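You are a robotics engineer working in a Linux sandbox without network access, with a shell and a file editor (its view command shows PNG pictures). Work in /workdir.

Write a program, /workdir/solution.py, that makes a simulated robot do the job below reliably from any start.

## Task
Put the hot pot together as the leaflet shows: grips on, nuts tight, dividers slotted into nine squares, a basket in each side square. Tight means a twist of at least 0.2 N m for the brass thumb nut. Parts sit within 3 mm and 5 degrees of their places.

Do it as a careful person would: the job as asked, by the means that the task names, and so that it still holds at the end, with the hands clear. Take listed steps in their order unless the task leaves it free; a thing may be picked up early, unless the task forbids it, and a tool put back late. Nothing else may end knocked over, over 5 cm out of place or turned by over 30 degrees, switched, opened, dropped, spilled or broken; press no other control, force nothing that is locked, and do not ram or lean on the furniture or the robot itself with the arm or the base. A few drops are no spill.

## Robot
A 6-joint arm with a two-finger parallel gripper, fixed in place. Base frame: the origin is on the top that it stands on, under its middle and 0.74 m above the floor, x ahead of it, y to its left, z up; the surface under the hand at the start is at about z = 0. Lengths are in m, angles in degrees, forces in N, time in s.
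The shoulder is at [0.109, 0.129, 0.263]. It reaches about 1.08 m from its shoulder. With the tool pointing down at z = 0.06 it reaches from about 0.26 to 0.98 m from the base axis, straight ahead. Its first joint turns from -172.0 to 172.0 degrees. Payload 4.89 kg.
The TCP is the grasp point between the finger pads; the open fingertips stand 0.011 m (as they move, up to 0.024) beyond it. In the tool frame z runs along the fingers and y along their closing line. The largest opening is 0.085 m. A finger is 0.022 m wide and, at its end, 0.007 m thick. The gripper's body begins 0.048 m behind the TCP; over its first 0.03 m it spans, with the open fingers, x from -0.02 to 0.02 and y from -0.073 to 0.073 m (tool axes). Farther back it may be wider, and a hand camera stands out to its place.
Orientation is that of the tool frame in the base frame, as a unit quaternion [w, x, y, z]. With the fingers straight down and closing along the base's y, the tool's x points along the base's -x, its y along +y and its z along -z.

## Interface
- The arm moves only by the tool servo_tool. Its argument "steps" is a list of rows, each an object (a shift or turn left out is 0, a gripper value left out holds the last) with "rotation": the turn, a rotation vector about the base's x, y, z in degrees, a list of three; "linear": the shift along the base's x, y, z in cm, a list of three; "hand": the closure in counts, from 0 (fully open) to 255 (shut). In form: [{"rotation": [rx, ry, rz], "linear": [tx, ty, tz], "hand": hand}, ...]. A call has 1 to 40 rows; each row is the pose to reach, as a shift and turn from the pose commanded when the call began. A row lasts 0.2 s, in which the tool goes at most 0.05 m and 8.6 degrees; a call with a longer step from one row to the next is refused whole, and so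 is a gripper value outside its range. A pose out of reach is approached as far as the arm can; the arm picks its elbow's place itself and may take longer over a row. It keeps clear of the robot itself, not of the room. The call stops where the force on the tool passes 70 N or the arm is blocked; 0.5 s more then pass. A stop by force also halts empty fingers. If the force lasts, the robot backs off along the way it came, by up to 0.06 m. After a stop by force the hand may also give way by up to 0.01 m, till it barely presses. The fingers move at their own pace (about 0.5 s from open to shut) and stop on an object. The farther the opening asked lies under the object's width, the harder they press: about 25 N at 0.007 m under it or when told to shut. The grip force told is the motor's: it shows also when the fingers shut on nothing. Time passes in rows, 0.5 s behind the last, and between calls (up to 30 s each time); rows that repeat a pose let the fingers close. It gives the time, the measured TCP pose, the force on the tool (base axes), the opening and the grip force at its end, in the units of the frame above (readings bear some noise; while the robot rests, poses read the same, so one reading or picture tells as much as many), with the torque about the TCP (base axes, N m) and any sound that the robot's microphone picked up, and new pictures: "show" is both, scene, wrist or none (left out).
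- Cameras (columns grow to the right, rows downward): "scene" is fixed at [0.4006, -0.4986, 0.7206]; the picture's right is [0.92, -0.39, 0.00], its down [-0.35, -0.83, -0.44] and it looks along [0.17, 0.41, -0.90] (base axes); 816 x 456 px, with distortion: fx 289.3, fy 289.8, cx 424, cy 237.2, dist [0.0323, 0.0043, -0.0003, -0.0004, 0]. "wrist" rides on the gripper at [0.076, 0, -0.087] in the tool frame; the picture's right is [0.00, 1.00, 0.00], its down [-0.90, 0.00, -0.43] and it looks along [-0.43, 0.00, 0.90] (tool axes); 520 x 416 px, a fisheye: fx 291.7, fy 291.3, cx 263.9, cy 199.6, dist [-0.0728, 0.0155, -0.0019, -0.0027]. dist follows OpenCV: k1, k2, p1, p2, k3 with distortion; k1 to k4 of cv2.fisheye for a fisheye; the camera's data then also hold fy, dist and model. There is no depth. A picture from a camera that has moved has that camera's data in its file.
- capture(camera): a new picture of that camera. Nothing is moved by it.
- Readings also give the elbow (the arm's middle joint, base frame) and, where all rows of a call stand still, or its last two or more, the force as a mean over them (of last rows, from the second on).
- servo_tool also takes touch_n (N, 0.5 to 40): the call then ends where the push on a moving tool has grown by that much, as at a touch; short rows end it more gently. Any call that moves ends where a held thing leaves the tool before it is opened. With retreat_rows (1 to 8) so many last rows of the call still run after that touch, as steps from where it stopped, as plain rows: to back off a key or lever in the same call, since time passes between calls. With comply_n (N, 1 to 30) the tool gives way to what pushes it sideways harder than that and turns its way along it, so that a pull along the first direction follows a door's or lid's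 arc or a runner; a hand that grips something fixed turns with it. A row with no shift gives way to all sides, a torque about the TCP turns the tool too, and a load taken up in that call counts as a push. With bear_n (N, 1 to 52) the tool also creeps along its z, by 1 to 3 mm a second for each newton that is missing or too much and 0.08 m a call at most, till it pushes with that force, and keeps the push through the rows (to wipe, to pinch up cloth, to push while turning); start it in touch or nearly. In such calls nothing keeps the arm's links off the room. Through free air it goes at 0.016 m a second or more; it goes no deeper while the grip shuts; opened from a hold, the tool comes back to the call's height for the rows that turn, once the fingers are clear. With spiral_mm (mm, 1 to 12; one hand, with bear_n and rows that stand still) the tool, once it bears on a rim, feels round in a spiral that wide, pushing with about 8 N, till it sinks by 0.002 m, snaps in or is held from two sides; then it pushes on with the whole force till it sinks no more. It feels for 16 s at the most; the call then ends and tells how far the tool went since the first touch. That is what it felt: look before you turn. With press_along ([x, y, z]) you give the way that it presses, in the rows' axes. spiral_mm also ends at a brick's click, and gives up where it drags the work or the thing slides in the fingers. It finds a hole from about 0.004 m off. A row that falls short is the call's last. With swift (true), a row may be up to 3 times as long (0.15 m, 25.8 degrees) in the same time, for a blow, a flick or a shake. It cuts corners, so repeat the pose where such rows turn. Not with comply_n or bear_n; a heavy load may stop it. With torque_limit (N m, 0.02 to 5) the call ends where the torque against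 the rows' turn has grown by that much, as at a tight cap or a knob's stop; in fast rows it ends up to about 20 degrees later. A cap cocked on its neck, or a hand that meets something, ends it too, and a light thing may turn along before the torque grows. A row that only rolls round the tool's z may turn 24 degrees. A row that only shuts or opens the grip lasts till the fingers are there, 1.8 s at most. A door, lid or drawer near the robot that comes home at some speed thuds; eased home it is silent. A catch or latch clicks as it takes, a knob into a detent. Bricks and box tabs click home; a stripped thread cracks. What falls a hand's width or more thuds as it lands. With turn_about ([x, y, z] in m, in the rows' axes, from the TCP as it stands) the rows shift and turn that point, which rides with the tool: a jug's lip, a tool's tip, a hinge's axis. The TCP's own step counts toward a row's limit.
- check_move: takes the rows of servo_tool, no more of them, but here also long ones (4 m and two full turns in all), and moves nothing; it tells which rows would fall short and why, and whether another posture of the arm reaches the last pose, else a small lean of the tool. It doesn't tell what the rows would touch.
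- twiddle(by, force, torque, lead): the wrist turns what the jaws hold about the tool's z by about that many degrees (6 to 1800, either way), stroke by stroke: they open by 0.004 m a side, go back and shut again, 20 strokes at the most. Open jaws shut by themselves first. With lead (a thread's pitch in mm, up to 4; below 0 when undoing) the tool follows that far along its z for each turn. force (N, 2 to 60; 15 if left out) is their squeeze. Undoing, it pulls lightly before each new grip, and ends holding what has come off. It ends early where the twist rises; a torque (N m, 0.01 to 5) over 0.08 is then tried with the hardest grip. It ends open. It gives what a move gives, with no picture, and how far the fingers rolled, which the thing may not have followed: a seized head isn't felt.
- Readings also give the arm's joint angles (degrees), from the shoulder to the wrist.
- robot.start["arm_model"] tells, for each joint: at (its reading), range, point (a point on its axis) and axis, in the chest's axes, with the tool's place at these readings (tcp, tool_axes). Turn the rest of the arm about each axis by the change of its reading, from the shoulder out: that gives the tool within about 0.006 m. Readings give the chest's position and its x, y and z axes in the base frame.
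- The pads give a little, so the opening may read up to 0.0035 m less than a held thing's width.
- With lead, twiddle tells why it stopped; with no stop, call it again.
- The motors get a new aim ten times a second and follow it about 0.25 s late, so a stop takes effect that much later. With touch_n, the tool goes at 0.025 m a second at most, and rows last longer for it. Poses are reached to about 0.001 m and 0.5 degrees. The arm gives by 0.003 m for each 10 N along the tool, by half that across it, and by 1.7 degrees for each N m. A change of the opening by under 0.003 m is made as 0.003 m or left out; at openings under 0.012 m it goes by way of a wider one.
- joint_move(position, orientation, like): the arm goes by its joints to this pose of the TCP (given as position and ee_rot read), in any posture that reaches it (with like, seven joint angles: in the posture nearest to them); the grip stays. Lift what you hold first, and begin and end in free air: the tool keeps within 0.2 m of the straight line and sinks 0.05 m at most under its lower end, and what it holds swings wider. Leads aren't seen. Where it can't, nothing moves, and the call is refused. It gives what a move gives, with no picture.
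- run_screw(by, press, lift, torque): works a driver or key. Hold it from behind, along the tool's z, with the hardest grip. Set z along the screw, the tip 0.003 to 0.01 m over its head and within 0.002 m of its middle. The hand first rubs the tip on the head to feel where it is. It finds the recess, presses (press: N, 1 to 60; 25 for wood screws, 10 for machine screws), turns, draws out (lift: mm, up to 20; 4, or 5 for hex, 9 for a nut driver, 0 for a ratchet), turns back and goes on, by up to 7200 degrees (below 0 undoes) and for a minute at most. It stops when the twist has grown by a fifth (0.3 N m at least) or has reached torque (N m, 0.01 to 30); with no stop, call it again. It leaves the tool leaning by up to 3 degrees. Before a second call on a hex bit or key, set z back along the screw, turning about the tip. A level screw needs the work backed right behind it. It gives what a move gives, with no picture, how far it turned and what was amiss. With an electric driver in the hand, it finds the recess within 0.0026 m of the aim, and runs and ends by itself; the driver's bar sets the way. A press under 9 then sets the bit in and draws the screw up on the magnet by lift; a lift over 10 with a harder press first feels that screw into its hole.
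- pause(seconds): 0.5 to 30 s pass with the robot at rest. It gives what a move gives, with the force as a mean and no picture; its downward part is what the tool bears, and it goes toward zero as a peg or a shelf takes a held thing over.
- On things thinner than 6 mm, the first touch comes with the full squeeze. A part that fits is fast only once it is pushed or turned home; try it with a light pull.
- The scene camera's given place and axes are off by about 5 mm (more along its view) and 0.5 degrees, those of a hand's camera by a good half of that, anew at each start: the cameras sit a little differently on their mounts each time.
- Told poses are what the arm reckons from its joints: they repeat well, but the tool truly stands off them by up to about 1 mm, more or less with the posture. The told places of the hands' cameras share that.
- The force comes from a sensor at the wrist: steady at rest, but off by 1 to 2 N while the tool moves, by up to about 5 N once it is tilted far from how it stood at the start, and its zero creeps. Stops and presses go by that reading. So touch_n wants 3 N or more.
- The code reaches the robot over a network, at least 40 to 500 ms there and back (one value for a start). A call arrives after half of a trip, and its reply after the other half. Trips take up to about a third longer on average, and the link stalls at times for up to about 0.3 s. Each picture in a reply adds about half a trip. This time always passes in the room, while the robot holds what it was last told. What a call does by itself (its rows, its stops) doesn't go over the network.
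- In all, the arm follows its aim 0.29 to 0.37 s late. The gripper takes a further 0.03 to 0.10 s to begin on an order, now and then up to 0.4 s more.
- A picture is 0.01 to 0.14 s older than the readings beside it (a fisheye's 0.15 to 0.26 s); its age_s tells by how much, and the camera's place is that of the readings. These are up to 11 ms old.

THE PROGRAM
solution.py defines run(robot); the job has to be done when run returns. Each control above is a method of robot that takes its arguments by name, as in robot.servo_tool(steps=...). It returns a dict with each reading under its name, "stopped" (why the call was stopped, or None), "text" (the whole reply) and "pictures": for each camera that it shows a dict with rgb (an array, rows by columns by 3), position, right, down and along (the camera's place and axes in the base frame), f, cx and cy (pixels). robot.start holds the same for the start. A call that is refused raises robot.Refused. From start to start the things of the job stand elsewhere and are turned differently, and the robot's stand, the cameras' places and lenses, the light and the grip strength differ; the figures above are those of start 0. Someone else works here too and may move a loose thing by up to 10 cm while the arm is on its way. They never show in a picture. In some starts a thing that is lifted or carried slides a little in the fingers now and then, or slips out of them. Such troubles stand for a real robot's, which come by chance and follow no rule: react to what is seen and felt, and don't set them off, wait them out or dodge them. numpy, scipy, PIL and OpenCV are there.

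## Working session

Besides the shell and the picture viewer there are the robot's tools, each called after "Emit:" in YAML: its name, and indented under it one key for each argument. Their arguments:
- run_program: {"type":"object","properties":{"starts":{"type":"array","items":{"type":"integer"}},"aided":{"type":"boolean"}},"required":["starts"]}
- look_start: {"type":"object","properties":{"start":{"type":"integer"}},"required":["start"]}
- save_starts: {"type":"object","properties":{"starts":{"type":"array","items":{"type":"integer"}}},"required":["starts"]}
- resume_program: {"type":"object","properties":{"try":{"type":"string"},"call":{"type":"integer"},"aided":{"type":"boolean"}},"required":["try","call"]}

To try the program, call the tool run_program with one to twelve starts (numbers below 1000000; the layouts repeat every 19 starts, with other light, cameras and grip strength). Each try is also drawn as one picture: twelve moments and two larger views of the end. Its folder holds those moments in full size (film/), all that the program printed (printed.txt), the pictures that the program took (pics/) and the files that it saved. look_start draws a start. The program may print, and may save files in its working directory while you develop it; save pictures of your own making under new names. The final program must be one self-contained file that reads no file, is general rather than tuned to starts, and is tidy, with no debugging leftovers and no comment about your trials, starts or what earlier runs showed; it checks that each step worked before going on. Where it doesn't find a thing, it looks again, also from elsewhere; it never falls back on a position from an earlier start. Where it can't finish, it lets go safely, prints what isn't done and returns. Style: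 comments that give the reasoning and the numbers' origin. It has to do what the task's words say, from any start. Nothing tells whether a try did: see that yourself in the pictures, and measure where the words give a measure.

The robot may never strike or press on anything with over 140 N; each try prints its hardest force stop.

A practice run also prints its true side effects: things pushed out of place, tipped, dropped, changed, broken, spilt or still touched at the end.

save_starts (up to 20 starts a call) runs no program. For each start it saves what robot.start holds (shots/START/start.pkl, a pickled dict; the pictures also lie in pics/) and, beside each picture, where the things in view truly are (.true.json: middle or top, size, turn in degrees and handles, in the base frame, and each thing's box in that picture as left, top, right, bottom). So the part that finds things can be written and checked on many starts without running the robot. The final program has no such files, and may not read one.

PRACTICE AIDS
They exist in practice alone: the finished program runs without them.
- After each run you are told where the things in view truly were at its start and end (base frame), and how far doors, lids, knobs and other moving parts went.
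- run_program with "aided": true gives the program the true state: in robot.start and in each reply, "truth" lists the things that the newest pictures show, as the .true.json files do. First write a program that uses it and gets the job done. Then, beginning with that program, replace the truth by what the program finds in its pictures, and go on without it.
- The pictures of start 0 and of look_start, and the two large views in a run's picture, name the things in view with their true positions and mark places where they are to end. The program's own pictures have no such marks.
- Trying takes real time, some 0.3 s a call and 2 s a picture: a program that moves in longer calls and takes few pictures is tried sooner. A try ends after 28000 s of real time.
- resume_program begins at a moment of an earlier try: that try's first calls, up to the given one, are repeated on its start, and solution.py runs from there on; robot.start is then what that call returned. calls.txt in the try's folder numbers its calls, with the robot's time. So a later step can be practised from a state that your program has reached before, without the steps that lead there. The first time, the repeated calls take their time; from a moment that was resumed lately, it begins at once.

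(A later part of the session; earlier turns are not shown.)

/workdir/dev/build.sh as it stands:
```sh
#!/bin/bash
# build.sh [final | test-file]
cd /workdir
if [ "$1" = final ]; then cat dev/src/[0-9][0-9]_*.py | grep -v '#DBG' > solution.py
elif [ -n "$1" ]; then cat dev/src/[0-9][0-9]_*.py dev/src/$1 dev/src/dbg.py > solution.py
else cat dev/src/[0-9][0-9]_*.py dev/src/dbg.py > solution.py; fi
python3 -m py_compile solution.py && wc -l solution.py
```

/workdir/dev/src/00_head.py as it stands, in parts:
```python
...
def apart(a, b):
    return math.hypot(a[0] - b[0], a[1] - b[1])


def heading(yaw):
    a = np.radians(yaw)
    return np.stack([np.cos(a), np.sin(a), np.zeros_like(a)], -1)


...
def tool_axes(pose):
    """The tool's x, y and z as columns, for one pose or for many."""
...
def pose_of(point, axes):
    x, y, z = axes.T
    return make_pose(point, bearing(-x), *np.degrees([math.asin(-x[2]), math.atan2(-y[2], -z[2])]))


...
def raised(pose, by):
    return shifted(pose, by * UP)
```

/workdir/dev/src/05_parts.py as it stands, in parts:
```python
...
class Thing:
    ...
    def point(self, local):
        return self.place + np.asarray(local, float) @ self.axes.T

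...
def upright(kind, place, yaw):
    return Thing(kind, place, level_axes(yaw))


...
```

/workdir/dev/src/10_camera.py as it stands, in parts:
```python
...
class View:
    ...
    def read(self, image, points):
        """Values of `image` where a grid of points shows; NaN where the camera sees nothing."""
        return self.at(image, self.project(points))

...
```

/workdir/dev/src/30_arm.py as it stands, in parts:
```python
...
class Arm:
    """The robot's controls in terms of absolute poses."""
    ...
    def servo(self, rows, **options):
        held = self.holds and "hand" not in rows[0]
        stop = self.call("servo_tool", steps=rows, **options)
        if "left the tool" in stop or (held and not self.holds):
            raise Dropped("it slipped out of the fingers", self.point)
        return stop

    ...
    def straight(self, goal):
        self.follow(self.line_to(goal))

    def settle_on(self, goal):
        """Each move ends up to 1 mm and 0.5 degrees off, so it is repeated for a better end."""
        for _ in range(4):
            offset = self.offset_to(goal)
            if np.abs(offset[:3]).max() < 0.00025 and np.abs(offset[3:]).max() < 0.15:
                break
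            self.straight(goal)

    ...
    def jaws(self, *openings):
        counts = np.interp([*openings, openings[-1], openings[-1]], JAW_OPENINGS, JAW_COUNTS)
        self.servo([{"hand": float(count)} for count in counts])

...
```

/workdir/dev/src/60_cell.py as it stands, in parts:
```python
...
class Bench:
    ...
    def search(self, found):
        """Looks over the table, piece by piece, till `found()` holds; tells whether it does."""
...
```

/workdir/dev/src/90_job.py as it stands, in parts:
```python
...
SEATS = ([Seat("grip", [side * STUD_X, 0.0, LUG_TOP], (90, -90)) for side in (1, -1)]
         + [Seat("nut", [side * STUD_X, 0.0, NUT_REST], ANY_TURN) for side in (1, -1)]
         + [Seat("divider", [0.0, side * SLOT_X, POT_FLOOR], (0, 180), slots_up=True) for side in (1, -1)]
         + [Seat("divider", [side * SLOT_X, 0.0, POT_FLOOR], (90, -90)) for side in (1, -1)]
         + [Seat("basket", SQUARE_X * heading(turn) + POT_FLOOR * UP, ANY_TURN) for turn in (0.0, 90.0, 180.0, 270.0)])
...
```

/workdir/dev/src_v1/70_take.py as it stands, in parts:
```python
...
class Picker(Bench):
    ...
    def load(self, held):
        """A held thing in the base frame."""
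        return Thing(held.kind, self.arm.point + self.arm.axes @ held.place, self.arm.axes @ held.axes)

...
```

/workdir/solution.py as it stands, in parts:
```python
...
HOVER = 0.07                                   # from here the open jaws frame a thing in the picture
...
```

```bash
cd /workdir/dev; sed -n 247,264p ../runs/056_start87/log.txt | cut -c1-220; echo; sed -n 283,300p ../runs/056_start89/log.txt | cut -c1-220; echo; sed -n 217,234p ../runs/056_start82/log.txt | cut -c1-220; cat src/30_arm.py
```

```text
[407 1262.3] == basket False None
[413 1275.7] pot pot with two grips[559.1,-167.2,0.2 yaw 58.53 tilt 0.0,0.0] 1 [-0.8176 -0.0579  0.1858]
[415 1280.6] spot grip ()
[415 1280.6] spot nut ()
[415 1280.6] spot basket ((0.97 0.717 -0.611 0))
[415 1280.6] rack rack[376.7,13.2,0.0 yaw 53.50 tilt 0.0,0.0]
[418 1285.8] hover basket[717.5,-611.0,0.1 yaw 59.92 tilt -0.0,0.0] 0.7121 [0.4653 0.2436 0.0555]
[424 1297.8] shut 0.0152 0.016 30.5 [  0.72  -0.61   0.11  60.05 -15.2    0.11] (1.9 0.6 0.4)
[424 1297.8] grasp basket[717.5,-611.0,0.0 yaw 0.00 tilt 0.0,0.0] 60 -15
[425 1298.9] load basket 0 [0.2638 0.5103 0.0706] -0.001673 0.9153
[425 1298.9] lift away 0.2 0
[428 1305.7] pot pot with two grips[558.8,-166.7,0.0 yaw 58.56 tilt 0.0,-0.0] 0.9306 [-0.2556  0.5012  0.0109]
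[433 1320.4]   STOP servo_tool stopped in row 39: touch (0.622 -0.2017 0.1091) (1.5 0 0.8) 0.016
[433 1320.4] lowered -0.1099 (1.5 0 0.8)
[433 1320.4] aside 0.2678
[436 1324.9] pot pot with two grips[558.4,-166.8,-0.0 yaw 58.65 tilt 0.0,-0.0] 0.8556 [-0.4336 -0.0872 -0.0045]
[436 1324.9] sits basket 0.9412 [-0.19  1.61 -0.  ]
[436 1324.9] == inspect False None

[499 1685.9] == basket False None
[505 1700.8] pot pot with two grips[308.0,-485.0,-0.2 yaw 5.66 tilt -0.0,-0.0] 0.977 [-0.6603 -0.8349 -0.2272]
[507 1705.6] spot grip ()
[507 1705.6] spot nut ()
[507 1705.6] spot basket ((1 0.298 -0.684 0) (0.99 0.286 -0.784 0) (0.98 0.148 -0.706 0))
[507 1705.6] rack rack[287.5,-165.5,0.0 yaw 23.50 tilt 0.0,0.0]
[510 1711.9] hover basket[148.5,-705.7,0.0 yaw -255.03 tilt 0.0,-0.0] 0.8712 [0.3911 0.6619 0.03  ]
[516 1725.6] shut 0.0152 0.0155 43 [  0.15  -0.71   0.11 105.11  -0.16  -0.02] (-0.6 -0.2 0.8)
[516 1725.6] grasp basket[148.5,-705.7,0.0 yaw 0.00 tilt 0.0,0.0] 105 0
[517 1727.0] load basket 0 [-0.0719  0.6808  0.0019] -0.004018 0.913
[517 1727.0] lift away 0.02261 0
[520 1734.7] pot pot with two grips[307.5,-485.6,0.1 yaw 5.66 tilt -0.0,-0.0] 0.9121 [-0.4741 -0.5986  0.0946]
[525 1750.8]   STOP servo_tool stopped in row 38: touch (0.3806 -0.4789 0.1104) (-0.2 -0.1 0.8) 0.0155
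[525 1750.8] lowered 0.3003 (-0.2 -0.1 0.8)
[525 1750.8] aside 1.707
[528 1756.2] pot pot with two grips[308.2,-485.5,0.1 yaw 5.60 tilt -0.0,-0.0] 0.9271 [0.687  0.0801 0.0794]
[528 1756.2] sits basket 0.9722 [-3.05 -0.09  0.02]
[528 1756.2] TROUBLE the basket does not sit in its place

[355 1160.4] == basket False None
[361 1174.7] pot pot with two grips[317.4,-531.8,-0.0 yaw -257.44 tilt 0.0,0.0] 1 [-0.6094 -0.1722 -0.0035]
[363 1179.7] spot grip ()
[363 1179.7] spot nut ()
[363 1179.7] spot basket ((1 0.401 -0.944 0) (1 0.281 -0.934 0))
[363 1179.7] rack rack[316.8,-234.5,0.0 yaw 19.50 tilt 0.0,0.0]
[366 1185.3] hover basket[280.6,-933.7,0.1 yaw -210.02 tilt -0.0,-0.0] 0.8279 [0.0496 0.3459 0.0672]
[372 1197.7] shut 0.0152 0.0159 31.5 [  0.28  -0.93   0.1  150.44 -30.02  -0.23] (0.4 -0.9 -0.7)
[372 1197.7] grasp basket[280.6,-933.7,0.0 yaw 0.00 tilt 0.0,0.0] 150 -30
[373 1198.9] load basket 0 [ 1.0989 -0.441   0.6347] -0.001976 0.7179
[373 1198.9] lift away 0.1506 0
[376 1205.5] pot pot with two grips[317.9,-531.6,0.1 yaw -257.48 tilt -0.0,-0.0] 1 [0.4633 0.2382 0.0768]
[381 1220.7]   STOP servo_tool stopped in row 39: touch (0.3264 -0.6026 0.106) (-0.2 -0.7 1) 0.0159
[381 1220.7] lowered -0.6039 (-0.2 -0.7 1)
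[381 1220.7] aside 0.6317
[384 1225.4] pot pot with two grips[318.2,-531.8,0.0 yaw -257.26 tilt 0.0,0.0] 1 [ 0.339  -0.1624  0.0183]
[384 1225.4] sits basket 1 [-2.57  0.29  0.01]
[384 1225.4] TROUBLE the basket does not sit in its place
# ---------------------------------------------------------------------------------- moving

# Openings that the jaws reach at these closure counts, as the gripper reads them.
JAW_OPENINGS = [0.0, 0.0099, 0.0211, 0.0320, 0.0419, 0.0640, 0.0851]
JAW_COUNTS = [255, 224, 192, 160, 128, 64, 0]
ROW_SHIFT, ROW_TURN = 0.042, 7.0               # a row may go 0.05 m and 8.6 degrees


def to_polar(pose):
    """[radius, bearing, z, yaw from the arm's plane, pitch, roll] about the first joint. Paths that
    are straight in these terms neither cut through the base nor wind the wrist past its stop."""
    out = pose[:3] - SHOULDER
    swing = posture(pose[None])[1][0]
    yaw = swing + wrap(pose[3] - swing)
    return np.array([math.hypot(out[0], out[1]), bearing(out), pose[2], yaw - bearing(out), *pose[4:]])


def from_polar(polar):
    flat = SHOULDER + polar[:, :1] * heading(polar[:, 1])
    return np.column_stack([flat[:, :2], polar[:, 2], polar[:, 3] + polar[:, 1], polar[:, 4:]])


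def in_rows(dense):
    """Picks rows from a densely sampled path, starting and ending gently."""
    turns = Rotation.from_matrix(tool_axes(dense))
    cost = np.maximum(np.linalg.norm(np.diff(dense[:, :3], axis=0), axis=1) / ROW_SHIFT,
                      np.degrees((turns[1:] * turns[:-1].inv()).magnitude()) / ROW_TURN)
    along = np.concatenate([[0.0], np.cumsum(cost + 1e-9)])
    count = math.ceil(along[-1]) + 2
    pace = np.minimum(1.0, 0.4 * np.minimum(np.arange(count) + 1, count - np.arange(count)))
    at = np.cumsum(pace) / pace.sum() * along[-1]
    return np.column_stack([np.interp(at, along, column) for column in dense.T])


def polar_path(corners):
    legs = [from_polar(np.linspace(a, b, 30)) for a, b in zip(corners, corners[1:])]
    return in_rows(np.vstack(legs))


def above(polar, height):
    """A polar pose raised to `height`, and drawn in as far as the arm's reach then calls for."""
    if polar[2] >= height:
        return polar
    options = np.array([[polar[0] - inward, polar[1], height, *polar[3:]] for inward in np.arange(0.0, 0.1, 0.01)])
    return options[np.argmax(posture(from_polar(options))[0] > 0.002)]


def is_free(rows, start, balls, blocks, margin):
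    """Whether these rows keep `margin` off everything. From a start that is closer than that to
    something, they have to lead steadily out. In passing, the arm may use a little of the reach
    that is kept in reserve."""
    poses = np.vstack([start, rows, (rows[1:] + rows[:-1]) / 2])
    gaps = clearance(poses, balls, blocks, overreach=0.004)
    leaving = max(gaps[0], -0.05) - 0.002 + 0.1 * np.linalg.norm(poses[:, :3] - start[:3], axis=1)
    return (gaps >= np.minimum(margin, leaving))[1:].all()


def route(start, goal, balls, blocks, lowest):
    """Rows that go up to at least `lowest`, across and down, 15 mm off everything or at need 6 mm
    (or as far off as the ends are); or None. Where no plain arc will do, the arm swings before or
    after it changes its reach, or turns the hand at mid reach, if need be well ahead of the pole."""
    ends = clearance(np.array([start, goal]), balls, blocks)
    if ends[1] < 0:
        return None
    a, b = to_polar(start), to_polar(goal)
    half, ahead = (a + b) / 2, np.array([1.0, 0.7, 1.0, 1.0, 1.0, 1.0])
    detours = ([], [(a[0], half)], [(b[0], half)], *([(radius, a), (radius, b)] for radius in (0.55, 0.75, 0.42)),
               [(a[0], (a + half) / 2), (0.55, half), (0.55, b)], [(b[0] - 0.1, b)],
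               [(0.75, a * ahead), (0.75, b * ahead)])
    for margin, detour, height in itertools.product((0.015, 0.006), detours, lowest + np.array([0.0, 0.05, 0.12, 0.2])):
        over_a, over_b = above(a, height), above(b, height)
        level = max(over_a[2], over_b[2])
        rows = polar_path([a, over_a, *([radius, c[1], level, *c[3:]] for radius, c in detour), over_b, b])
        if is_free(rows, start, balls, blocks, np.clip(ends.min() - 0.002, 0.0, margin)):
            return rows
    return None


class Arm:
    """The robot's controls in terms of absolute poses."""

    def __init__(self, robot):
        self.robot = robot
        self.mount = np.zeros(6)
        self.bias = np.zeros(3)
        self.sightings = []
        self.take(robot.start)

    def take(self, reading):
        """Keeps a reading. Rows count from the last commanded pose, which is taken to be the
        measured one; so each move also works off the small error that the last one left."""
        self.reading = reading
        w, x, y, z = reading["ee_rot"]
        self.point = np.array(reading["position"], float) - self.bias
        self.axes = Rotation.from_quat([x, y, z, w]).as_matrix()
        self.opening = reading["opening"]
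        return reading

    @property
    def pose(self):
        return pose_of(self.point, self.axes)

    @property
    def holds(self):
        """Whether the jaws press on something; the thinnest thing, a divider, reads about 1.5 mm."""
        return self.reading["grip_force"] > 3.0 and self.opening > 0.0007

    def rows_to(self, poses):
        turns = Rotation.from_matrix(tool_axes(poses) @ self.axes.T)
        return [{"linear": ((pose[:3] - self.point) * 100).tolist(), "rotation": turn.tolist()}
                for pose, turn in zip(poses, turns.as_rotvec(degrees=True))]

    def call(self, control, **arguments):
        """Works one of the robot's controls; returns why it was stopped, if it was."""
        try:
            return self.take(getattr(self.robot, control)(**arguments))["stopped"] or ""
        except self.robot.Refused as refusal:
            raise Trouble(f"{control} was refused: {refusal}") from refusal

    def servo(self, rows, **options):
        held = self.holds and "hand" not in rows[0]
        stop = self.call("servo_tool", steps=rows, **options)
        if "left the tool" in stop or (held and not self.holds):
            raise Dropped("it slipped out of the fingers", self.point)
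        return stop

    def follow(self, poses, **options):
        """Runs through the poses and comes to rest; tells whether a touch that was asked for ended
        that. From anything else that stops it, the arm draws back the way it came."""
        most = 22 if np.ptp(poses[:, 3]) > 90 else 39      # a call stays under half a turn
        for part in np.array_split(poses, math.ceil(len(poses) / most)):
            path, rows = np.vstack([self.pose, part]), self.rows_to(part)
            stop = self.servo(rows + rows[-1:], **options)
            if "force" in stop and "touch_n" in options:
                return True
            if stop:
                here = np.argmin([np.abs(self.offset_to(pose) * [1, 1, 1, 0.005, 0.005, 0.005]).sum() for pose in path])
                self.servo(self.rows_to(self.line_to(path[max(0, here - 2)])))
            if stop or "out of reach" in self.reading["text"]:
                raise Stuck(f"a move ended early: {stop or 'out of reach'}")
        return False

    def offset_to(self, goal):
        offset = goal - self.pose
        offset[3] = wrap(offset[3])
        return offset

    def line_to(self, goal):
        return in_rows(self.pose + np.linspace(0, self.offset_to(goal), 10))

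    def straight(self, goal):
        self.follow(self.line_to(goal))

    def settle_on(self, goal):
        """Each move ends up to 1 mm and 0.5 degrees off, so it is repeated for a better end."""
        for _ in range(4):
            offset = self.offset_to(goal)
            if np.abs(offset[:3]).max() < 0.00025 and np.abs(offset[3:]).max() < 0.15:
                break
            self.straight(goal)

    def feel(self, goal, force, pace=0.002):
        """A slow straight move (`pace` a row, as a stop takes effect 0.3 s late) that ends at a
        touch; tells whether it did."""
        offset = self.offset_to(goal)
        count = min(39, math.ceil(np.linalg.norm(offset[:3]) / pace + 0.1))
        return self.follow(self.pose + np.linspace(0, offset, count + 1)[1:], touch_n=force)

    def jaws(self, *openings):
        counts = np.interp([*openings, openings[-1], openings[-1]], JAW_OPENINGS, JAW_COUNTS)
        self.servo([{"hand": float(count)} for count in counts])

    def shut_on(self, width, over):
        """Shuts the jaws and tells whether they stop on a thing this wide, or up to `over` wider.
        From wide open the fingertips swing down fast, and could ram the table. So on a wide thing
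        they go in the gripper's smallest steps, to 7 mm under its width, which gives the full squeeze."""
        self.jaws(*np.arange(width - 0.007, self.opening - 0.003, 0.0035)[::-1] if width > 0.04 else [0.0])
        note('shut', width, self.opening, self.reading['grip_force'], self.pose, self.reading['ft_force'])  #DBG
        return self.holds and -min(0.004, width / 2) < self.opening - width < over

    def look(self):
        """A picture from the hand, after a rest longer than the picture's age."""
        self.servo([{}] * 2, show="wrist")
        view = View(self.reading["pictures"]["wrist"], self.opening, self.mount)
        self.sightings.append((view.told_axes, self.reading["position"] - view.told_place))
        return view

    def find_bias(self):
        """The told places of the tool and of its camera disagree by up to a millimetre, the same
        way all over the table. Pictures taken all ways round tell that from the fixed step
        between the two; from here on the tool is read in the camera's terms."""
        design = np.vstack([np.hstack([axes, np.eye(3)[:, :2]]) for axes, _ in self.sightings])
        steps = np.concatenate([step for _, step in self.sightings])
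        self.bias[:2] = np.linalg.lstsq(design, steps, rcond=None)[0][3:]
        self.take(self.reading)
```

```bash
cd /workdir; for d in runs/055_start* runs/056_start*; do grep -h "sits basket" $d/log.txt | python3 -c "
import sys,re,numpy as np
v=[np.array(re.search(r'\[([^\]]*)\]\s*$',l).group(1).split(),float) for l in sys.stdin]
print('$d',' '.join('%.1f'%np.hypot(*x[:2]) for x in v))"; done; cat dev/rl.py
```

```text
runs/055_start67 0.6 1.2 1.2 1.3 1.2 1.3 1.2 1.3
runs/055_start68 1.0 0.4 0.8 1.7 1.0 0.4 0.8 1.7
runs/055_start69 0.3 0.3 0.4 1.6 0.4 0.3 0.6 1.3
runs/055_start70 1.1 0.8 1.1 0.3 1.2 1.1 0.8 0.6
runs/055_start71 0.7 0.7 1.0 0.3 0.7 1.2 1.0 0.6
runs/055_start72 0.8 0.8 0.2 0.9 0.6 0.8 0.3 0.7
runs/055_start73 1.6 1.8 0.9 1.0 1.8 2.1 0.8 1.0
runs/055_start74 1.1 0.6 0.9 0.8 0.8 0.2 1.0 0.3
runs/055_start75 1.2 1.5 0.6 0.6 1.4 1.6 0.1 0.6
runs/055_start76 0.8 0.4 0.9 0.3 1.3 0.7 1.6 0.8
runs/055_start77 0.7 1.3 0.7 1.2 1.0 1.5 1.0 1.1
runs/055_start78 1.5 0.4
runs/056_start79 0.5 0.8 1.4 0.6 0.3 1.1 0.9 0.6
runs/056_start80 0.6 0.1 0.6 0.4 1.3 0.1 0.5 0.4
runs/056_start81 0.4 0.4 0.1 0.6 0.7 0.9 0.8 0.9
runs/056_start82 0.4 0.0 2.6 2.2 0.6 1.1 0.3 2.1 1.0
runs/056_start83 1.1 0.9 0.2 0.5 0.9 1.3 0.2 0.6
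runs/056_start84 1.4 1.3 0.3 1.6 1.3 1.4 0.6 1.9
runs/056_start85 1.8 0.7 1.2 0.3 1.1 0.1 0.6 0.5
runs/056_start86 1.2 1.5 1.3 0.4 1.2 1.9 1.3 0.2
runs/056_start87 1.2 1.1 0.4 1.6 1.3 0.4 0.5 2.2 2.1 1.5 0.4 0.7 2.3 2.1 1.3 0.4 0.7 2.2
runs/056_start88 0.3 0.1 1.7 2.0 0.6 0.8 1.9 1.3
runs/056_start89 3.1 3.1 0.3 0.7 0.8 0.3 0.6 1.7 1.1 1.0
runs/056_start90 0.9 0.5 0.5 1.1 0.9 0.4 0.7 1.0
exec(open('/workdir/dev/runlib.py').read())
exec(open('/workdir/dev/src/90_job.py').read())
_d=open('/workdir/dev/src/dbg.py').read(); exec(_d[_d.index('def _fmt'):_d.index('def note')])
note=lambda *a:print(*[_fmt(x) for x in a])
```

```bash
cd /workdir/dev; cat > ba.py <<'E'
import pickle,re,sys,glob,numpy as np
from scipy.spatial.transform import Rotation as R
rows=[]
for d in sorted(glob.glob('/workdir/runs/05[56]_start*')):
    calls={c[0]:c for c in pickle.load(open(d+'/calls.pkl','rb'))}
    L=open(d+'/log.txt').read().split('\n')
    for i,l in enumerate(L):
        if 'sits basket' in l and 'aside' in L[i-2]:
            n=int(re.match(r'\[(\d+)',L[i-2]).group(1))
            off=np.array(re.search(r'\[([^\]]*)\]\s*$',l).group(1).split(),float)[:2]
            dp=np.array(re.search(r'\[([^\]]*)\]\s*$',L[i-1]).group(1).split(),float)[:2]
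            k=n
            while 'touch_n' in calls[k-1][2]: k-=1
            def foot(c):
                r=c[3]; w,x,y,z=r['ee_rot']; return np.array(r['position']),R.from_quat([x,y,z,w])
            p0,r0=foot(calls[k-1]); p1,r1=foot(calls[n]); p2,r2=foot(calls[n+1])
            dr=(r1*r0.inv())
            f=(p1-p0+dr.apply([0,0,-0.105])-[0,0,-0.105])[:2]*1e3
            kn=(p1-p0)[:2]*1e3
            y=r1.as_matrix()[:2,1]; x=np.array([y[1],-y[0]])
            rows.append([*off,*f,*kn,*dp,*y])
            print(d[-7:],n,'off',off.round(1),'foot drift',f.round(1),'tcp drift',kn.round(1),'pot change',dp.round(1),'off in tool xy',np.round([off@x,off@y],1),'pitch %.0f'%np.degrees(np.arccos(-r1.as_matrix()[2,2])))
A=np.array(rows)
rms=lambda v:np.sqrt((v**2).sum(1).mean())
print('rms off',rms(A[:,:2]),'less foot',rms(A[:,:2]-A[:,2:4]),'less tcp',rms(A[:,:2]-A[:,4:6]),'less foot & pot',rms(A[:,:2]-A[:,2:4]+A[:,6:8]))
E
python3 ba.py | tail -45
```

```text
start80 357 off [0.  0.1] foot drift [0.  0.2] tcp drift [0.  0.2] pot change [-0.   0.1] off in tool xy [-0.1 -0. ] pitch 0
start80 388 off [-0.3  0.6] foot drift [ 0.5 -0.4] tcp drift [ 0.3 -0.3] pot change [0.1 0.1] off in tool xy [ 0.6 -0. ] pitch 30
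start80 419 off [-0.3 -0.2] foot drift [-0.2 -0.5] tcp drift [-0.2 -0.5] pot change [0.3 0.2] off in tool xy [0.3 0.3] pitch 45
start81 371 off [-0.4  0.1] foot drift [-0.2  0.4] tcp drift [-0.3  0.7] pot change [-0.1 -0.1] off in tool xy [0.3 0.4] pitch 0
start81 397 off [ 0.1 -0.4] foot drift [ 0.5 -0.2] tcp drift [ 0.3 -0.1] pot change [ 0.2 -0.2] off in tool xy [ 0.4 -0.1] pitch 0
start81 426 off [-0.1 -0.1] foot drift [0.2 0.4] tcp drift [0.2 0.4] pot change [-0.1 -0.4] off in tool xy [-0.   0.1] pitch 0
start81 455 off [0.6 0.2] foot drift [ 0.2 -0.8] tcp drift [ 0.2 -0.8] pot change [-0.  -0.1] off in tool xy [-0.1  0.6] pitch 0
start82 323 off [-0.4 -0.1] foot drift [ 0.7 -0.8] tcp drift [ 0.7 -0.8] pot change [0.  0.1] off in tool xy [0.4 0. ] pitch 0
start82 352 off [-0. -0.] foot drift [-0.7 -0.7] tcp drift [-0.7 -0.7] pot change [0.4 0. ] off in tool xy [-0. -0.] pitch 15
start82 381 off [-2.6  0.3] foot drift [-0.5  0.5] tcp drift [-0.7  0.3] pot change [ 0.3 -0.2] off in tool xy [2.5 0.5] pitch 30
start82 433 off [0.  0.6] foot drift [ 0.4 -0.5] tcp drift [ 0.5 -0.3] pot change [-0.5  0.1] off in tool xy [ 0.4 -0.4] pitch 30
start83 403 off [1.1 0.1] foot drift [0.6 0.3] tcp drift [0.6 0.3] pot change [-0.   0.2] off in tool xy [0.3 1.1] pitch 0
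start83 432 off [ 0.6 -0.7] foot drift [-0.2 -0.5] tcp drift [-0.2 -0.5] pot change [-0.3  0.2] off in tool xy [-0.3  0.8] pitch 0
start83 461 off [ 0.2 -0.1] foot drift [-0.1 -0.3] tcp drift [-0.1 -0.3] pot change [-0.2  0. ] off in tool xy [ 0.1 -0.1] pitch 0
start83 490 off [-0.   0.5] foot drift [1. 1.] tcp drift [1. 1.] pot change [ 0.1 -0.3] off in tool xy [-0.3 -0.5] pitch 30
start84 331 off [-1. -1.] foot drift [ 0.1 -0.9] tcp drift [ 0.1 -0.9] pot change [0.1 0.1] off in tool xy [-0.2  1.4] pitch 0
start84 357 off [ 0.8 -1. ] foot drift [ 0.8 -0.8] tcp drift [ 0.8 -0.8] pot change [0. 0.] off in tool xy [ 1.3 -0. ] pitch 0
start84 386 off [-0.2 -0.2] foot drift [ 0.2 -0.1] tcp drift [ 0.2 -0.1] pot change [0.3 0.3] off in tool xy [-0.1  0.2] pitch 0
start84 415 off [-0.8 -1.4] foot drift [ 0.4 -0.3] tcp drift [ 0.4 -0.1] pot change [0.1 0.2] off in tool xy [1.  1.3] pitch 30
start85 358 off [ 1.8 -0.1] foot drift [-0.3 -0.2] tcp drift [-0.3 -0.2] pot change [-0.2  0.1] off in tool xy [-1.1  1.4] pitch 0
start85 387 off [ 0.4 -0.6] foot drift [ 0.3 -0.3] tcp drift [ 0.3 -0.3] pot change [ 0.1 -0.1] off in tool xy [-0.5 -0.5] pitch 0
start85 416 off [1.  0.6] foot drift [-0.1 -0.1] tcp drift [-0.2  0.1] pot change [-0.2  0. ] off in tool xy [-0.8  0.9] pitch 0
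start85 445 off [-0.2  0.1] foot drift [0.1 0.3] tcp drift [0.4 0.4] pot change [0.3 0.1] off in tool xy [0.2 0.1] pitch 30
start86 333 off [ 0.4 -1.2] foot drift [ 0.8 -0.6] tcp drift [ 0.8 -0.6] pot change [-0.1 -0.2] off in tool xy [-0.3  1.2] pitch 0
start86 362 off [ 1.1 -1. ] foot drift [ 0.5 -0.2] tcp drift [ 0.5 -0.2] pot change [-0.6 -0.3] off in tool xy [ 1.3 -0.7] pitch 0
start86 387 off [-1.1 -0.7] foot drift [ 0.4 -0.4] tcp drift [ 0.4 -0.4] pot change [ 0.1 -0.1] off in tool xy [0.6 1.1] pitch 15
start86 417 off [0.3 0.3] foot drift [1.  0.2] tcp drift [0.8 0.2] pot change [ 0.1 -0.3] off in tool xy [-0.2 -0.3] pitch 15
start87 350 off [1.2 0. ] foot drift [ 0.8 -0.1] tcp drift [ 0.8 -0.1] pot change [0.3 0. ] off in tool xy [-1.2 -0. ] pitch 1
start87 379 off [-0.2 -1.1] foot drift [0.7 0.1] tcp drift [0.7 0.1] pot change [ 0.2 -0. ] off in tool xy [-1.1  0.2] pitch 0
start87 404 off [ 0.2 -0.3] foot drift [ 0.1 -0.6] tcp drift [ 0.1 -0.6] pot change [0.4 0. ] off in tool xy [0.3 0.2] pitch 0
start87 433 off [-0.2  1.6] foot drift [0.1 0.3] tcp drift [0.1 0.3] pot change [-0.4 -0.1] off in tool xy [1.5 0.6] pitch 15
start88 332 off [-0.3 -0.2] foot drift [0.5 0. ] tcp drift [0.5 0. ] pot change [0.2 0.2] off in tool xy [0.  0.3] pitch 0
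start88 361 off [0.1 0. ] foot drift [ 0.5 -0.4] tcp drift [ 0.5 -0.4] pot change [ 0.1 -0.1] off in tool xy [0. 0.] pitch 0
start88 390 off [-1.6 -0.4] foot drift [-0.1 -0.5] tcp drift [-0.1 -0.5] pot change [-0.  -0.3] off in tool xy [0.5 1.6] pitch 0
start88 420 off [-1.9  0.4] foot drift [ 0.4 -0.1] tcp drift [0.2 0. ] pot change [-0.  -0.1] off in tool xy [1.6 1.1] pitch 30
start89 525 off [-3.  -0.1] foot drift [-0.5  0.3] tcp drift [-0.5  0.3] pot change [0.7 0.1] off in tool xy [1.7 2.5] pitch 1
start89 611 off [-0.2 -0.3] foot drift [0.4 0.2] tcp drift [0.4 0.2] pot change [-0.1 -0.1] off in tool xy [-0.3 -0.1] pitch 0
start89 640 off [-0.3 -0.6] foot drift [ 0.1 -0.2] tcp drift [ 0.1 -0.2] pot change [0.2 0. ] off in tool xy [0.7 0.2] pitch 0
start89 669 off [-0.8  0. ] foot drift [-0.7  0.1] tcp drift [-0.7  0.1] pot change [-0.  -0.1] off in tool xy [-0.5  0.6] pitch 0
start89 697 off [-0.2  0.2] foot drift [0.7 0.5] tcp drift [0.7 0.3] pot change [0.2 0.2] off in tool xy [ 0.2 -0.1] pitch 30
start90 348 off [0.3 0.8] foot drift [-0.6 -0.4] tcp drift [-0.7 -0.1] pot change [0.4 0.1] off in tool xy [-0.6  0.7] pitch 0
start90 377 off [-0.1 -0.5] foot drift [ 0.2 -0.1] tcp drift [ 0.2 -0.1] pot change [-0.2 -0. ] off in tool xy [-0.4  0.3] pitch 0
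start90 406 off [0.3 0.4] foot drift [ 0.9 -0.2] tcp drift [0.2 0.2] pot change [-0.1 -0. ] off in tool xy [-0.2  0.4] pitch 0
start90 435 off [-0.4  1.1] foot drift [-0.4  0.3] tcp drift [-0.4  0.3] pot change [0.2 0. ] off in tool xy [1.1 0.4] pitch 0
rms off 1.0288788588607147 less foot 1.0721407581723374 less tcp 1.0370358167189282 less foot & pot 1.0444391385886842
```

```bash
cd /workdir/dev; grep -h -E "calib|bias" ../runs/056_start89/log.txt ../runs/056_start82/log.txt ../runs/056_start87/log.txt | cut -c1-260; sed -n '519,530p' ../runs/056_start89/calls.txt | cut -c1-200; cat > src/t9.py <<'E'
def run(robot):
    arm = Arm(robot)
    def tell(tag):
        arm.servo([{}] * 2, show="both")
        print(tag, np.round(arm.pose * [1e3, 1e3, 1e3, 1, 1, 1], 2), round(arm.opening * 1e3, 1))
        for t in arm.reading['truth']:
            if 'basket' in t['name'] and np.hypot(*(np.array(t['centre'][:2]) - arm.point[:2])) < 0.03 or t['name'] in ('pot', 'hot pot'):
                print('   ', {k: v for k, v in t.items() if k not in ('box', 'size')})
    tell('held')
    start = arm.pose
    arm.jaws(0.0255)
    tell('open')
    arm.straight(raised(arm.pose, HOVER))
    tell('up')
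    arm.jaws(0.042)
    arm.straight(start); arm.settle_on(start)
    tell('down')
    arm.jaws(0.0)
    tell('shut')
    arm.jaws(0.0255)
    tell('open')
E
./build.sh t9.py
```

```text
[25 67.6] calib pot[308.1,-488.4,-0.0 yaw 5.48 tilt -0.0,-0.0] 0.955 [-0.4123 -0.7737  0.4445] [ 0.0131 -0.1465 -0.0265] leaflet[515.0,-400.0,0.0 yaw 3.00 tilt 0.0,0.0] wall[740.0,-400.0,0.0 yaw 0.00 tilt 0.0,0.0]
[25 67.6] bias [-0.0462  0.5335  0.    ]
[25 61.0] calib pot[318.5,-534.0,0.0 yaw -257.49 tilt 0.0,-0.0] 0.9706 [-0.   -4.13  4.09] [-0.3915  0.2494  0.2025] leaflet[495.0,-550.0,0.0 yaw -3.00 tilt 0.0,0.0] wall[740.0,-550.0,0.0 yaw 0.00 tilt 0.0,0.0]
[25 61.0] bias [-0.1935 -0.838   0.    ]
[25 58.0] calib pot[561.1,-169.2,-0.0 yaw 58.96 tilt -0.0,0.0] 0.9183 [-1.6  0.2  3. ] [-0.2103  0.0696 -0.2698] leaflet[750.0,-70.0,0.0 yaw 42.00 tilt 0.0,0.0] wall[935.4,112.2,0.0 yaw 44.50 tilt 0.0,0.0]
[25 58.0] bias [-0.4715  0.2768  0.    ]
519 1733.2 s servo_tool
520 1734.7 s servo_tool
521 1736.8 s servo_tool
522 1738.6 s servo_tool
523 1740.4 s servo_tool
524 1742.2 s servo_tool
525 1750.8 s servo_tool
526 1752.7 s servo_tool
527 1754.7 s servo_tool
528 1756.2 s servo_tool
529 1758.3 s servo_tool
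530 1760.3 s servo_tool
2661 solution.py
```

Emit:
resume_program:
  try: "056_start89"
  call: 525
  aided: true

```text
start 89: the program ran to its end; ended at 1781 s after 16 calls; force stops 0; side effects: none; picture: runs/057_start89/film.png
truly, at the start (base frame, m): hot pot middle [0.309, -0.487, 0.042], turned -174.0 degrees; divider middle [0.261, -0.105, 0.039], turned 24.0 degrees; divider middle [0.277, -0.142, 0.039], turned 24.0 degrees; divider middle [0.294, -0.178, 0.039], turned 24.0 degrees; divider middle [0.31, -0.215, 0.039], turned 24.0 degrees; dipping basket middle [0.288, -0.782, 0.055], turned 91.0 degrees; dipping basket middle [0.149, -0.704, 0.055], turned -44.0 degrees; dipping basket middle [0.297, -0.683, 0.055], turned 116.0 degrees; dipping basket middle [0.388, -0.908, 0.055], turned -175.0 degrees; wooden grip middle [0.196, -0.841, 0.007], turned 37.0 degrees; wooden grip middle [0.492, -0.836, 0.007], turned -4.0 degrees; brass thumb nut middle [0.485, -0.715, 0.007], turned 93.0 degrees; brass thumb nut middle [0.39, -0.678, 0.007], turned 154.0 degrees; divider rack middle [0.285, -0.16, 0.014], turned -66.0 degrees; leaflet middle [0.612, -0.395, 0.133], turned -87.0 degrees
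truly, at the end (base frame, m): hot pot middle [0.309, -0.484, 0.042], turned -174.0 degrees; divider middle [0.305, -0.448, 0.033], turned 6.0 degrees; divider middle [0.312, -0.52, 0.033], turned 5.0 degrees; divider middle [0.344, -0.481, 0.033], turned -84.0 degrees; divider middle [0.273, -0.487, 0.033], turned 96.0 degrees; dipping basket middle [0.288, -0.782, 0.055], turned 91.0 degrees; dipping basket middle [0.379, -0.476, 0.059], turned -23.0 degrees; dipping basket middle [0.297, -0.683, 0.055], turned 116.0 degrees; dipping basket middle [0.388, -0.908, 0.055], turned -175.0 degrees; wooden grip middle [0.454, -0.469, 0.065], turned 6.0 degrees; wooden grip middle [0.163, -0.498, 0.065], turned -174.0 degrees; brass thumb nut middle [0.164, -0.498, 0.079], turned 0.0 degrees; brass thumb nut middle [0.454, -0.469, 0.079], turned 164.0 degrees; leaflet middle [0.612, -0.395, 0.133], turned -87.0 degrees; divider rack middle [0.287, -0.164, 0.014], turned -67.0 degrees
held [ 3.8060e+02 -4.7870e+02  1.1040e+02  1.2538e+02  5.6000e-01 -4.2000e-01] 15.5
    {'name': 'hot pot', 'centre': [0.309, -0.484, 0.042], 'yaw': -174.0, 'tilt': 0, 'foot_top_z': [0.0, 0.084]}
    {'name': 'dipping basket', 'centre': [0.38, -0.476, 0.059], 'yaw': -24.0, 'tilt': 1, 'foot_top_z': [0.004, 0.115]}
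open [ 3.8060e+02 -4.7870e+02  1.1040e+02  1.2538e+02  5.6000e-01 -4.2000e-01] 25.5
    {'name': 'hot pot', 'centre': [0.309, -0.484, 0.042], 'yaw': -174.0, 'tilt': 0, 'foot_top_z': [0.0, 0.084]}
    {'name': 'dipping basket', 'centre': [0.379, -0.476, 0.059], 'yaw': -24.0, 'tilt': 0, 'foot_top_z': [0.004, 0.114]}
up [ 3.8050e+02 -4.7860e+02  1.8040e+02  1.2538e+02  5.6000e-01 -4.2000e-01] 25.5
    {'name': 'hot pot', 'centre': [0.309, -0.484, 0.042], 'yaw': -174.0, 'tilt': 0, 'foot_top_z': [0.0, 0.084]}
    {'name': 'dipping basket', 'centre': [0.379, -0.476, 0.059], 'yaw': -24.0, 'tilt': 0, 'foot_top_z': [0.004, 0.114]}
down [ 3.8050e+02 -4.7860e+02  1.1100e+02  1.2538e+02  5.6000e-01 -4.2000e-01] 42.5
    {'name': 'hot pot', 'centre': [0.309, -0.484, 0.042], 'yaw': -174.0, 'tilt': 0, 'foot_top_z': [0.0, 0.084]}
    {'name': 'dipping basket', 'centre': [0.379, -0.476, 0.059], 'yaw': -24.0, 'tilt': 0, 'foot_top_z': [0.004, 0.114]}
shut [ 3.8070e+02 -4.7850e+02  1.1100e+02  1.2538e+02  5.1000e-01 -2.6000e-01] 15.5
    {'name': 'hot pot', 'centre': [0.309, -0.484, 0.042], 'yaw': -174.0, 'tilt': 0, 'foot_top_z': [0.0, 0.084]}
    {'name': 'dipping basket', 'centre': [0.379, -0.476, 0.059], 'yaw': -23.0, 'tilt': 1, 'foot_top_z': [0.004, 0.115]}
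open [ 3.8070e+02 -4.7850e+02  1.1100e+02  1.2538e+02  5.1000e-01 -2.6000e-01] 25.5
    {'name': 'hot pot', 'centre': [0.309, -0.484, 0.042], 'yaw': -174.0, 'tilt': 0, 'foot_top_z': [0.0, 0.084]}
    {'name': 'dipping basket', 'centre': [0.379, -0.476, 0.059], 'yaw': -23.0, 'tilt': 0, 'foot_top_z': [0.004, 0.114]}
```

```bash
cd /workdir/dev; cat > bb.py <<'E'
exec(open('rl.py').read())
import pickle,sys
for d,a,b in (('89',509,517),('89',519,528),('82',365,373),('82',375,384),('87',417,425),('87',427,436)):
    calls={c[0]:c for c in pickle.load(open('/workdir/runs/056_start%s/calls.pkl'%d,'rb'))}
    for n in range(a,b+1):
        c=calls[n]; r=c[3]; w,x,y,z=r['ee_rot']; p=pose_of(np.array(r['position']),Rotation.from_quat([x,y,z,w]).as_matrix())
        s=c[2]['steps'][-1]
        print(d,n,np.round(p*[1e3,1e3,1e3,1,1,1],2).tolist(),np.round(np.array(s.get('linear',[0,0,0]))*10,2).tolist(),np.round(s.get('rotation',[0,0,0]),2).tolist(),s.get('hand',''))
    print()
E
python3 bb.py
```

```text
89 509 [148.4, -705.0, 175.2, 105.11, -0.25, 0.05] [15.54, -53.35, -51.01] [14.28, 3.52, -0.15] 
89 510 [148.2, -705.1, 175.3, 104.95, -0.32, -0.04] [0, 0, 0] [0, 0, 0] 
89 511 [148.4, -705.6, 104.9, 105.11, 0.34, -0.12] [0.23, -0.09, -70.21] [0.32, 0.04, 0.05] 
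89 512 [148.2, -705.7, 105.0, 104.95, -0.22, 0.46] [0.03, 0.41, 0.19] [-0.3, -0.2, -0.11] 
89 513 [148.4, -704.9, 104.9, 105.11, -0.16, -0.02] [0.23, 0.51, 0.09] [0.1, 0.5, 0.05] 
89 514 [148.4, -705.0, 104.9, 104.54, 0.34, -0.12] [0.03, -0.29, 0.19] [0.16, 0.02, -0.11] 
89 515 [148.8, -705.8, 106.0, 105.11, -0.16, -0.02] [0.03, -0.19, 0.19] [-0.3, -0.2, 0.46] 
89 516 [148.8, -705.8, 106.1, 105.11, -0.16, -0.02] [0, 0, 0] [0, 0, 0] 255.0
89 517 [148.8, -705.8, 106.1, 105.11, -0.16, -0.02] [0, 0, 0] [0, 0, 0] 

89 519 [382.5, -477.7, 193.5, 125.74, -0.1, 0.05] [220.49, 209.15, -22.1] [0.15, 0.05, 20.54] 
89 520 [382.5, -477.7, 193.5, 125.74, -0.1, 0.05] [0, 0, 0] [0, 0, 0] 
89 521 [380.9, -479.2, 194.0, 125.74, -0.1, 0.05] [-1.09, -0.94, 0.3] [0.05, 0.1, -0.08] 
89 522 [381.7, -477.8, 193.9, 125.74, -0.1, 0.05] [0.51, 0.56, -0.2] [0.05, 0.1, -0.08] 
89 523 [381.8, -478.9, 193.5, 125.74, -0.1, 0.05] [-0.29, -0.84, -0.1] [0.05, 0.1, -0.08] 
89 524 [381.1, -479.2, 194.3, 125.38, 0.56, -0.42] [-0.39, 0.26, 0.3] [0.05, 0.1, -0.08] 
89 525 [380.6, -478.9, 110.4, 125.38, 0.56, -0.42] [0.0, 0.0, -91.2] [-0.0, -0.0, -0.0] 
89 526 [380.6, -478.9, 110.4, 125.38, 0.56, -0.42] [0, 0, 0] [0, 0, 0] 179.08256880733944
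89 527 [380.6, -478.5, 180.9, 125.38, 0.46, -0.36] [0.0, 0.0, 70.0] [-0.0, -0.0, -0.0] 
89 528 [380.6, -478.5, 180.7, 125.38, 0.56, -0.42] [0, 0, 0] [0, 0, 0] 

82 365 [275.3, -932.3, 174.4, 149.74, -29.74, 0.12] [39.32, -23.21, -52.5] [-7.47, -13.14, -0.17] 
82 366 [275.4, -932.3, 174.5, 149.74, -29.74, 0.12] [0, 0, 0] [0, 0, 0] 
82 367 [275.4, -932.3, 103.1, 149.67, -30.2, 0.26] [0.17, 0.54, -70.9] [-0.22, -0.17, 0.2] 
82 368 [275.7, -931.1, 103.2, 150.6, -29.95, -0.42] [0.17, 0.54, 0.5] [-0.1, 0.29, 0.2] 
82 369 [275.5, -932.3, 104.0, 149.86, -29.75, 0.09] [-0.13, -0.66, 0.4] [0.29, -0.22, -0.39] 
82 370 [275.4, -932.3, 104.1, 149.67, -30.2, 0.26] [0.07, 0.54, -0.4] [-0.19, -0.18, 0.09] 
82 371 [275.7, -931.1, 102.7, 150.44, -30.02, -0.23] [0.17, 0.54, -0.5] [-0.1, 0.29, 0.2] 
82 372 [275.6, -931.1, 102.6, 150.44, -30.02, -0.23] [0, 0, 0] [0, 0, 0] 255.0
82 373 [275.7, -931.1, 102.6, 150.44, -30.02, -0.23] [0, 0, 0] [0, 0, 0] 

82 375 [326.9, -602.0, 191.0, 162.18, -30.01, 0.25] [34.78, 179.1, -22.5] [0.19, -0.06, 12.24] 
82 376 [326.9, -602.1, 191.1, 162.18, -30.01, 0.25] [0, 0, 0] [0, 0, 0] 
82 377 [326.7, -602.9, 189.5, 162.68, -30.04, -0.24] [-0.01, -0.17, -0.8] [-0.2, 0.07, 0.22] 
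82 378 [327.0, -601.9, 190.6, 162.68, -30.04, -0.24] [0.19, 0.63, 0.8] [0.21, -0.02, -0.04] 
82 379 [327.0, -602.0, 190.5, 162.39, -29.85, 0.41] [-0.11, -0.37, -0.3] [0.21, -0.02, -0.04] 
82 380 [327.1, -602.9, 189.9, 162.68, -30.04, -0.24] [-0.11, -0.27, -0.2] [-0.39, -0.04, -0.07] 
82 381 [326.4, -602.6, 106.0, 162.64, -30.14, -0.09] [0.0, 0.0, -90.3] [0.0, 0.0, 0.0] 
82 382 [326.4, -602.6, 105.9, 162.64, -30.14, -0.09] [0, 0, 0] [0, 0, 0] 177.90825688073394
82 383 [326.4, -602.4, 176.1, 162.64, -30.14, -0.09] [0.0, 0.0, 70.0] [-0.0, -0.0, -0.0] 
82 384 [326.4, -602.4, 176.1, 162.64, -30.14, -0.09] [0, 0, 0] [0, 0, 0] 

87 417 [718.5, -608.7, 174.3, 60.05, -15.2, 0.11] [-23.56, -47.78, -51.49] [-0.1, 0.07, -0.17] 
87 418 [718.5, -608.7, 174.3, 60.04, -15.35, 0.15] [0, 0, 0] [0, 0, 0] 
87 419 [718.5, -608.0, 105.0, 60.09, -14.77, -0.18] [0.0, 0.47, -69.59] [0.38, -0.05, -0.08] 
87 420 [718.6, -608.0, 105.2, 59.53, -15.3, 0.12] [0.0, -0.23, -0.29] [-0.28, -0.04, -0.04] 
87 421 [718.5, -608.6, 103.8, 59.97, -14.48, 0.27] [-0.1, -0.23, -0.49] [0.32, -0.05, 0.44] 
87 422 [718.4, -608.1, 105.2, 60.03, -14.76, -0.17] [0.0, 0.37, 0.91] [-0.32, 0.48, -0.04] 
87 423 [718.4, -608.0, 105.2, 60.05, -15.2, 0.11] [0.1, -0.13, -0.49] [-0.29, -0.02, 0.02] 
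87 424 [718.4, -608.0, 105.2, 60.05, -15.2, 0.11] [0, 0, 0] [0, 0, 0] 255.0
87 425 [718.3, -608.0, 105.2, 60.05, -15.2, 0.11] [0, 0, 0] [0, 0, 0] 

87 427 [622.8, -202.6, 192.8, 73.78, -14.87, -0.1] [-28.28, 217.51, -21.99] [0.52, -0.18, 13.46] 
87 428 [622.8, -202.7, 193.0, 73.78, -14.87, -0.1] [0, 0, 0] [0, 0, 0] 
87 429 [621.3, -201.8, 192.7, 73.78, -14.87, -0.1] [-0.72, 0.64, -0.09] [-0.15, -0.05, -0.19] 
87 430 [622.7, -202.7, 193.3, 73.23, -15.34, 0.21] [0.78, -0.26, 0.21] [-0.15, -0.05, -0.19] 
87 431 [622.0, -202.0, 192.2, 73.35, -14.88, -0.04] [-0.62, 0.64, -0.39] [0.38, 0.1, 0.28] 
87 432 [621.9, -202.0, 193.0, 73.76, -14.94, -0.0] [0.08, -0.06, 0.71] [-0.13, -0.0, 0.22] 
87 433 [622.0, -201.7, 109.1, 73.76, -14.94, -0.0] [0.0, 0.0, -90.79] [0.0, -0.0, -0.0] 
87 434 [622.0, -201.7, 109.0, 73.76, -14.94, -0.0] [0, 0, 0] [0, 0, 0] 177.61467889908258
87 435 [622.0, -201.6, 178.8, 73.76, -14.94, -0.0] [0.0, 0.0, 70.0] [0.0, -0.0, -0.0] 
87 436 [622.1, -201.6, 178.7, 73.76, -14.94, -0.0] [0, 0, 0] [0, 0, 0] 
```

```bash
cd /workdir/dev; cat > bc.py <<'E'
exec(open('rl.py').read())
import pickle,re,sys,glob
rows=[]
vec=lambda l:np.array(re.findall(r'\[([^\]]*)\]',l)[-1].split(),float)
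for d in sorted(glob.glob('/workdir/runs/05[3456]_start*')):
    try: calls={c[0]:c for c in pickle.load(open(d+'/calls.pkl','rb'))}
    except Exception: continue
    L=open(d+'/log.txt').read().split('\n')
    if not any(' bias ' in l for l in L): continue
    bias=vec([l for l in L if ' bias ' in l][0])*1e-3
    def P(n):
        r=calls[n][3]; w,x,y,z=r['ee_rot']; return pose_of(np.array(r['position'])-bias,Rotation.from_quat([x,y,z,w]).as_matrix())
    for i,l in enumerate(L):
        if 'sits basket' in l and 'aside' in L[i-2]:
            n=int(re.match(r'\[(\d+)',L[i-2]).group(1))
            off=vec(l)[:2]
            j=max(k for k in range(i) if 'load basket' in L[k]); ld=vec(L[j]); ng=int(re.match(r'\[(\d+)',L[j]).group(1))
            g=max(k for k in range(i) if 'grasp basket' in L[k]); gp=np.array(re.search(r'basket\[([^ ]*) ',L[g]).group(1).split(','),float)*1e-3; pitch=float(L[g].split()[-1])
            pm=re.search(r'\[([-\d.]+),([-\d.]+),[-\d.]+ yaw ([-\d.]+)',L[i-1]); pot=upright('pot',[float(pm.group(1))*1e-3,float(pm.group(2))*1e-3,0],float(pm.group(3)))
            pg,pr=P(ng),P(n)
            foot=(gp-pg[:3])@tool_axes(pg)
            seat=min([pot.point(s.place) for s in SEATS[8:]],key=lambda p:apart(p,pr))
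            ax,ay=heading(pr[3])[:2],heading(pr[3]+90)[:2]
            def miss(f): 
                m=(pr[:3]+tool_axes(pr)@f-seat)[:2]*1e3; return [m@ax,m@ay]
            gx,gy=heading(pg[3])[:2],heading(pg[3]+90)[:2]
            rows.append([off@ax,off@ay,*miss(foot*[1,0,1]),foot[1]*1e3,ld[0],ld[1],ld[2],pg[4]-pitch,pg[5],pitch])
A=np.array(rows); print(len(A)); np.set_printoptions(precision=2,suppress=True,linewidth=200)
print('mean',A.mean(0)); print('std ',A.std(0))
for name,y,cols in (('x',0,[2,5,8,10]),('x',0,[2,5]),('y',1,[3,4,6,9]),('y',1,[3,6]),('y',1,[3,4]),('y',1,[3])):
    X=np.column_stack([A[:,cols],np.ones(len(A))]); c=np.linalg.lstsq(X,A[:,y],rcond=None)[0]
    print(name,cols,c,'res',(A[:,y]-X@c).std().round(2))
E
python3 bc.py
```

```text
95
mean [ 0.24  0.33  0.1   0.07 -0.12  0.05  0.29  0.06 -0.01 -0.07 -6.16]
std  [ 0.7   0.63  0.79  0.6   0.51  0.46  0.31  0.16  0.2   0.19 11.2 ]
x [2, 5, 8, 10] [ 0.81 -0.25 -0.06 -0.02  0.07] res 0.3
x [2, 5] [0.77 0.03 0.16] res 0.34
y [3, 4, 6, 9] [ 0.81 -0.03  0.63  0.49  0.13] res 0.35
y [3, 6] [0.81 0.69 0.08] res 0.36
y [3, 4] [0.77 0.1  0.29] res 0.42
y [3] [0.78 0.28] res 0.42
```

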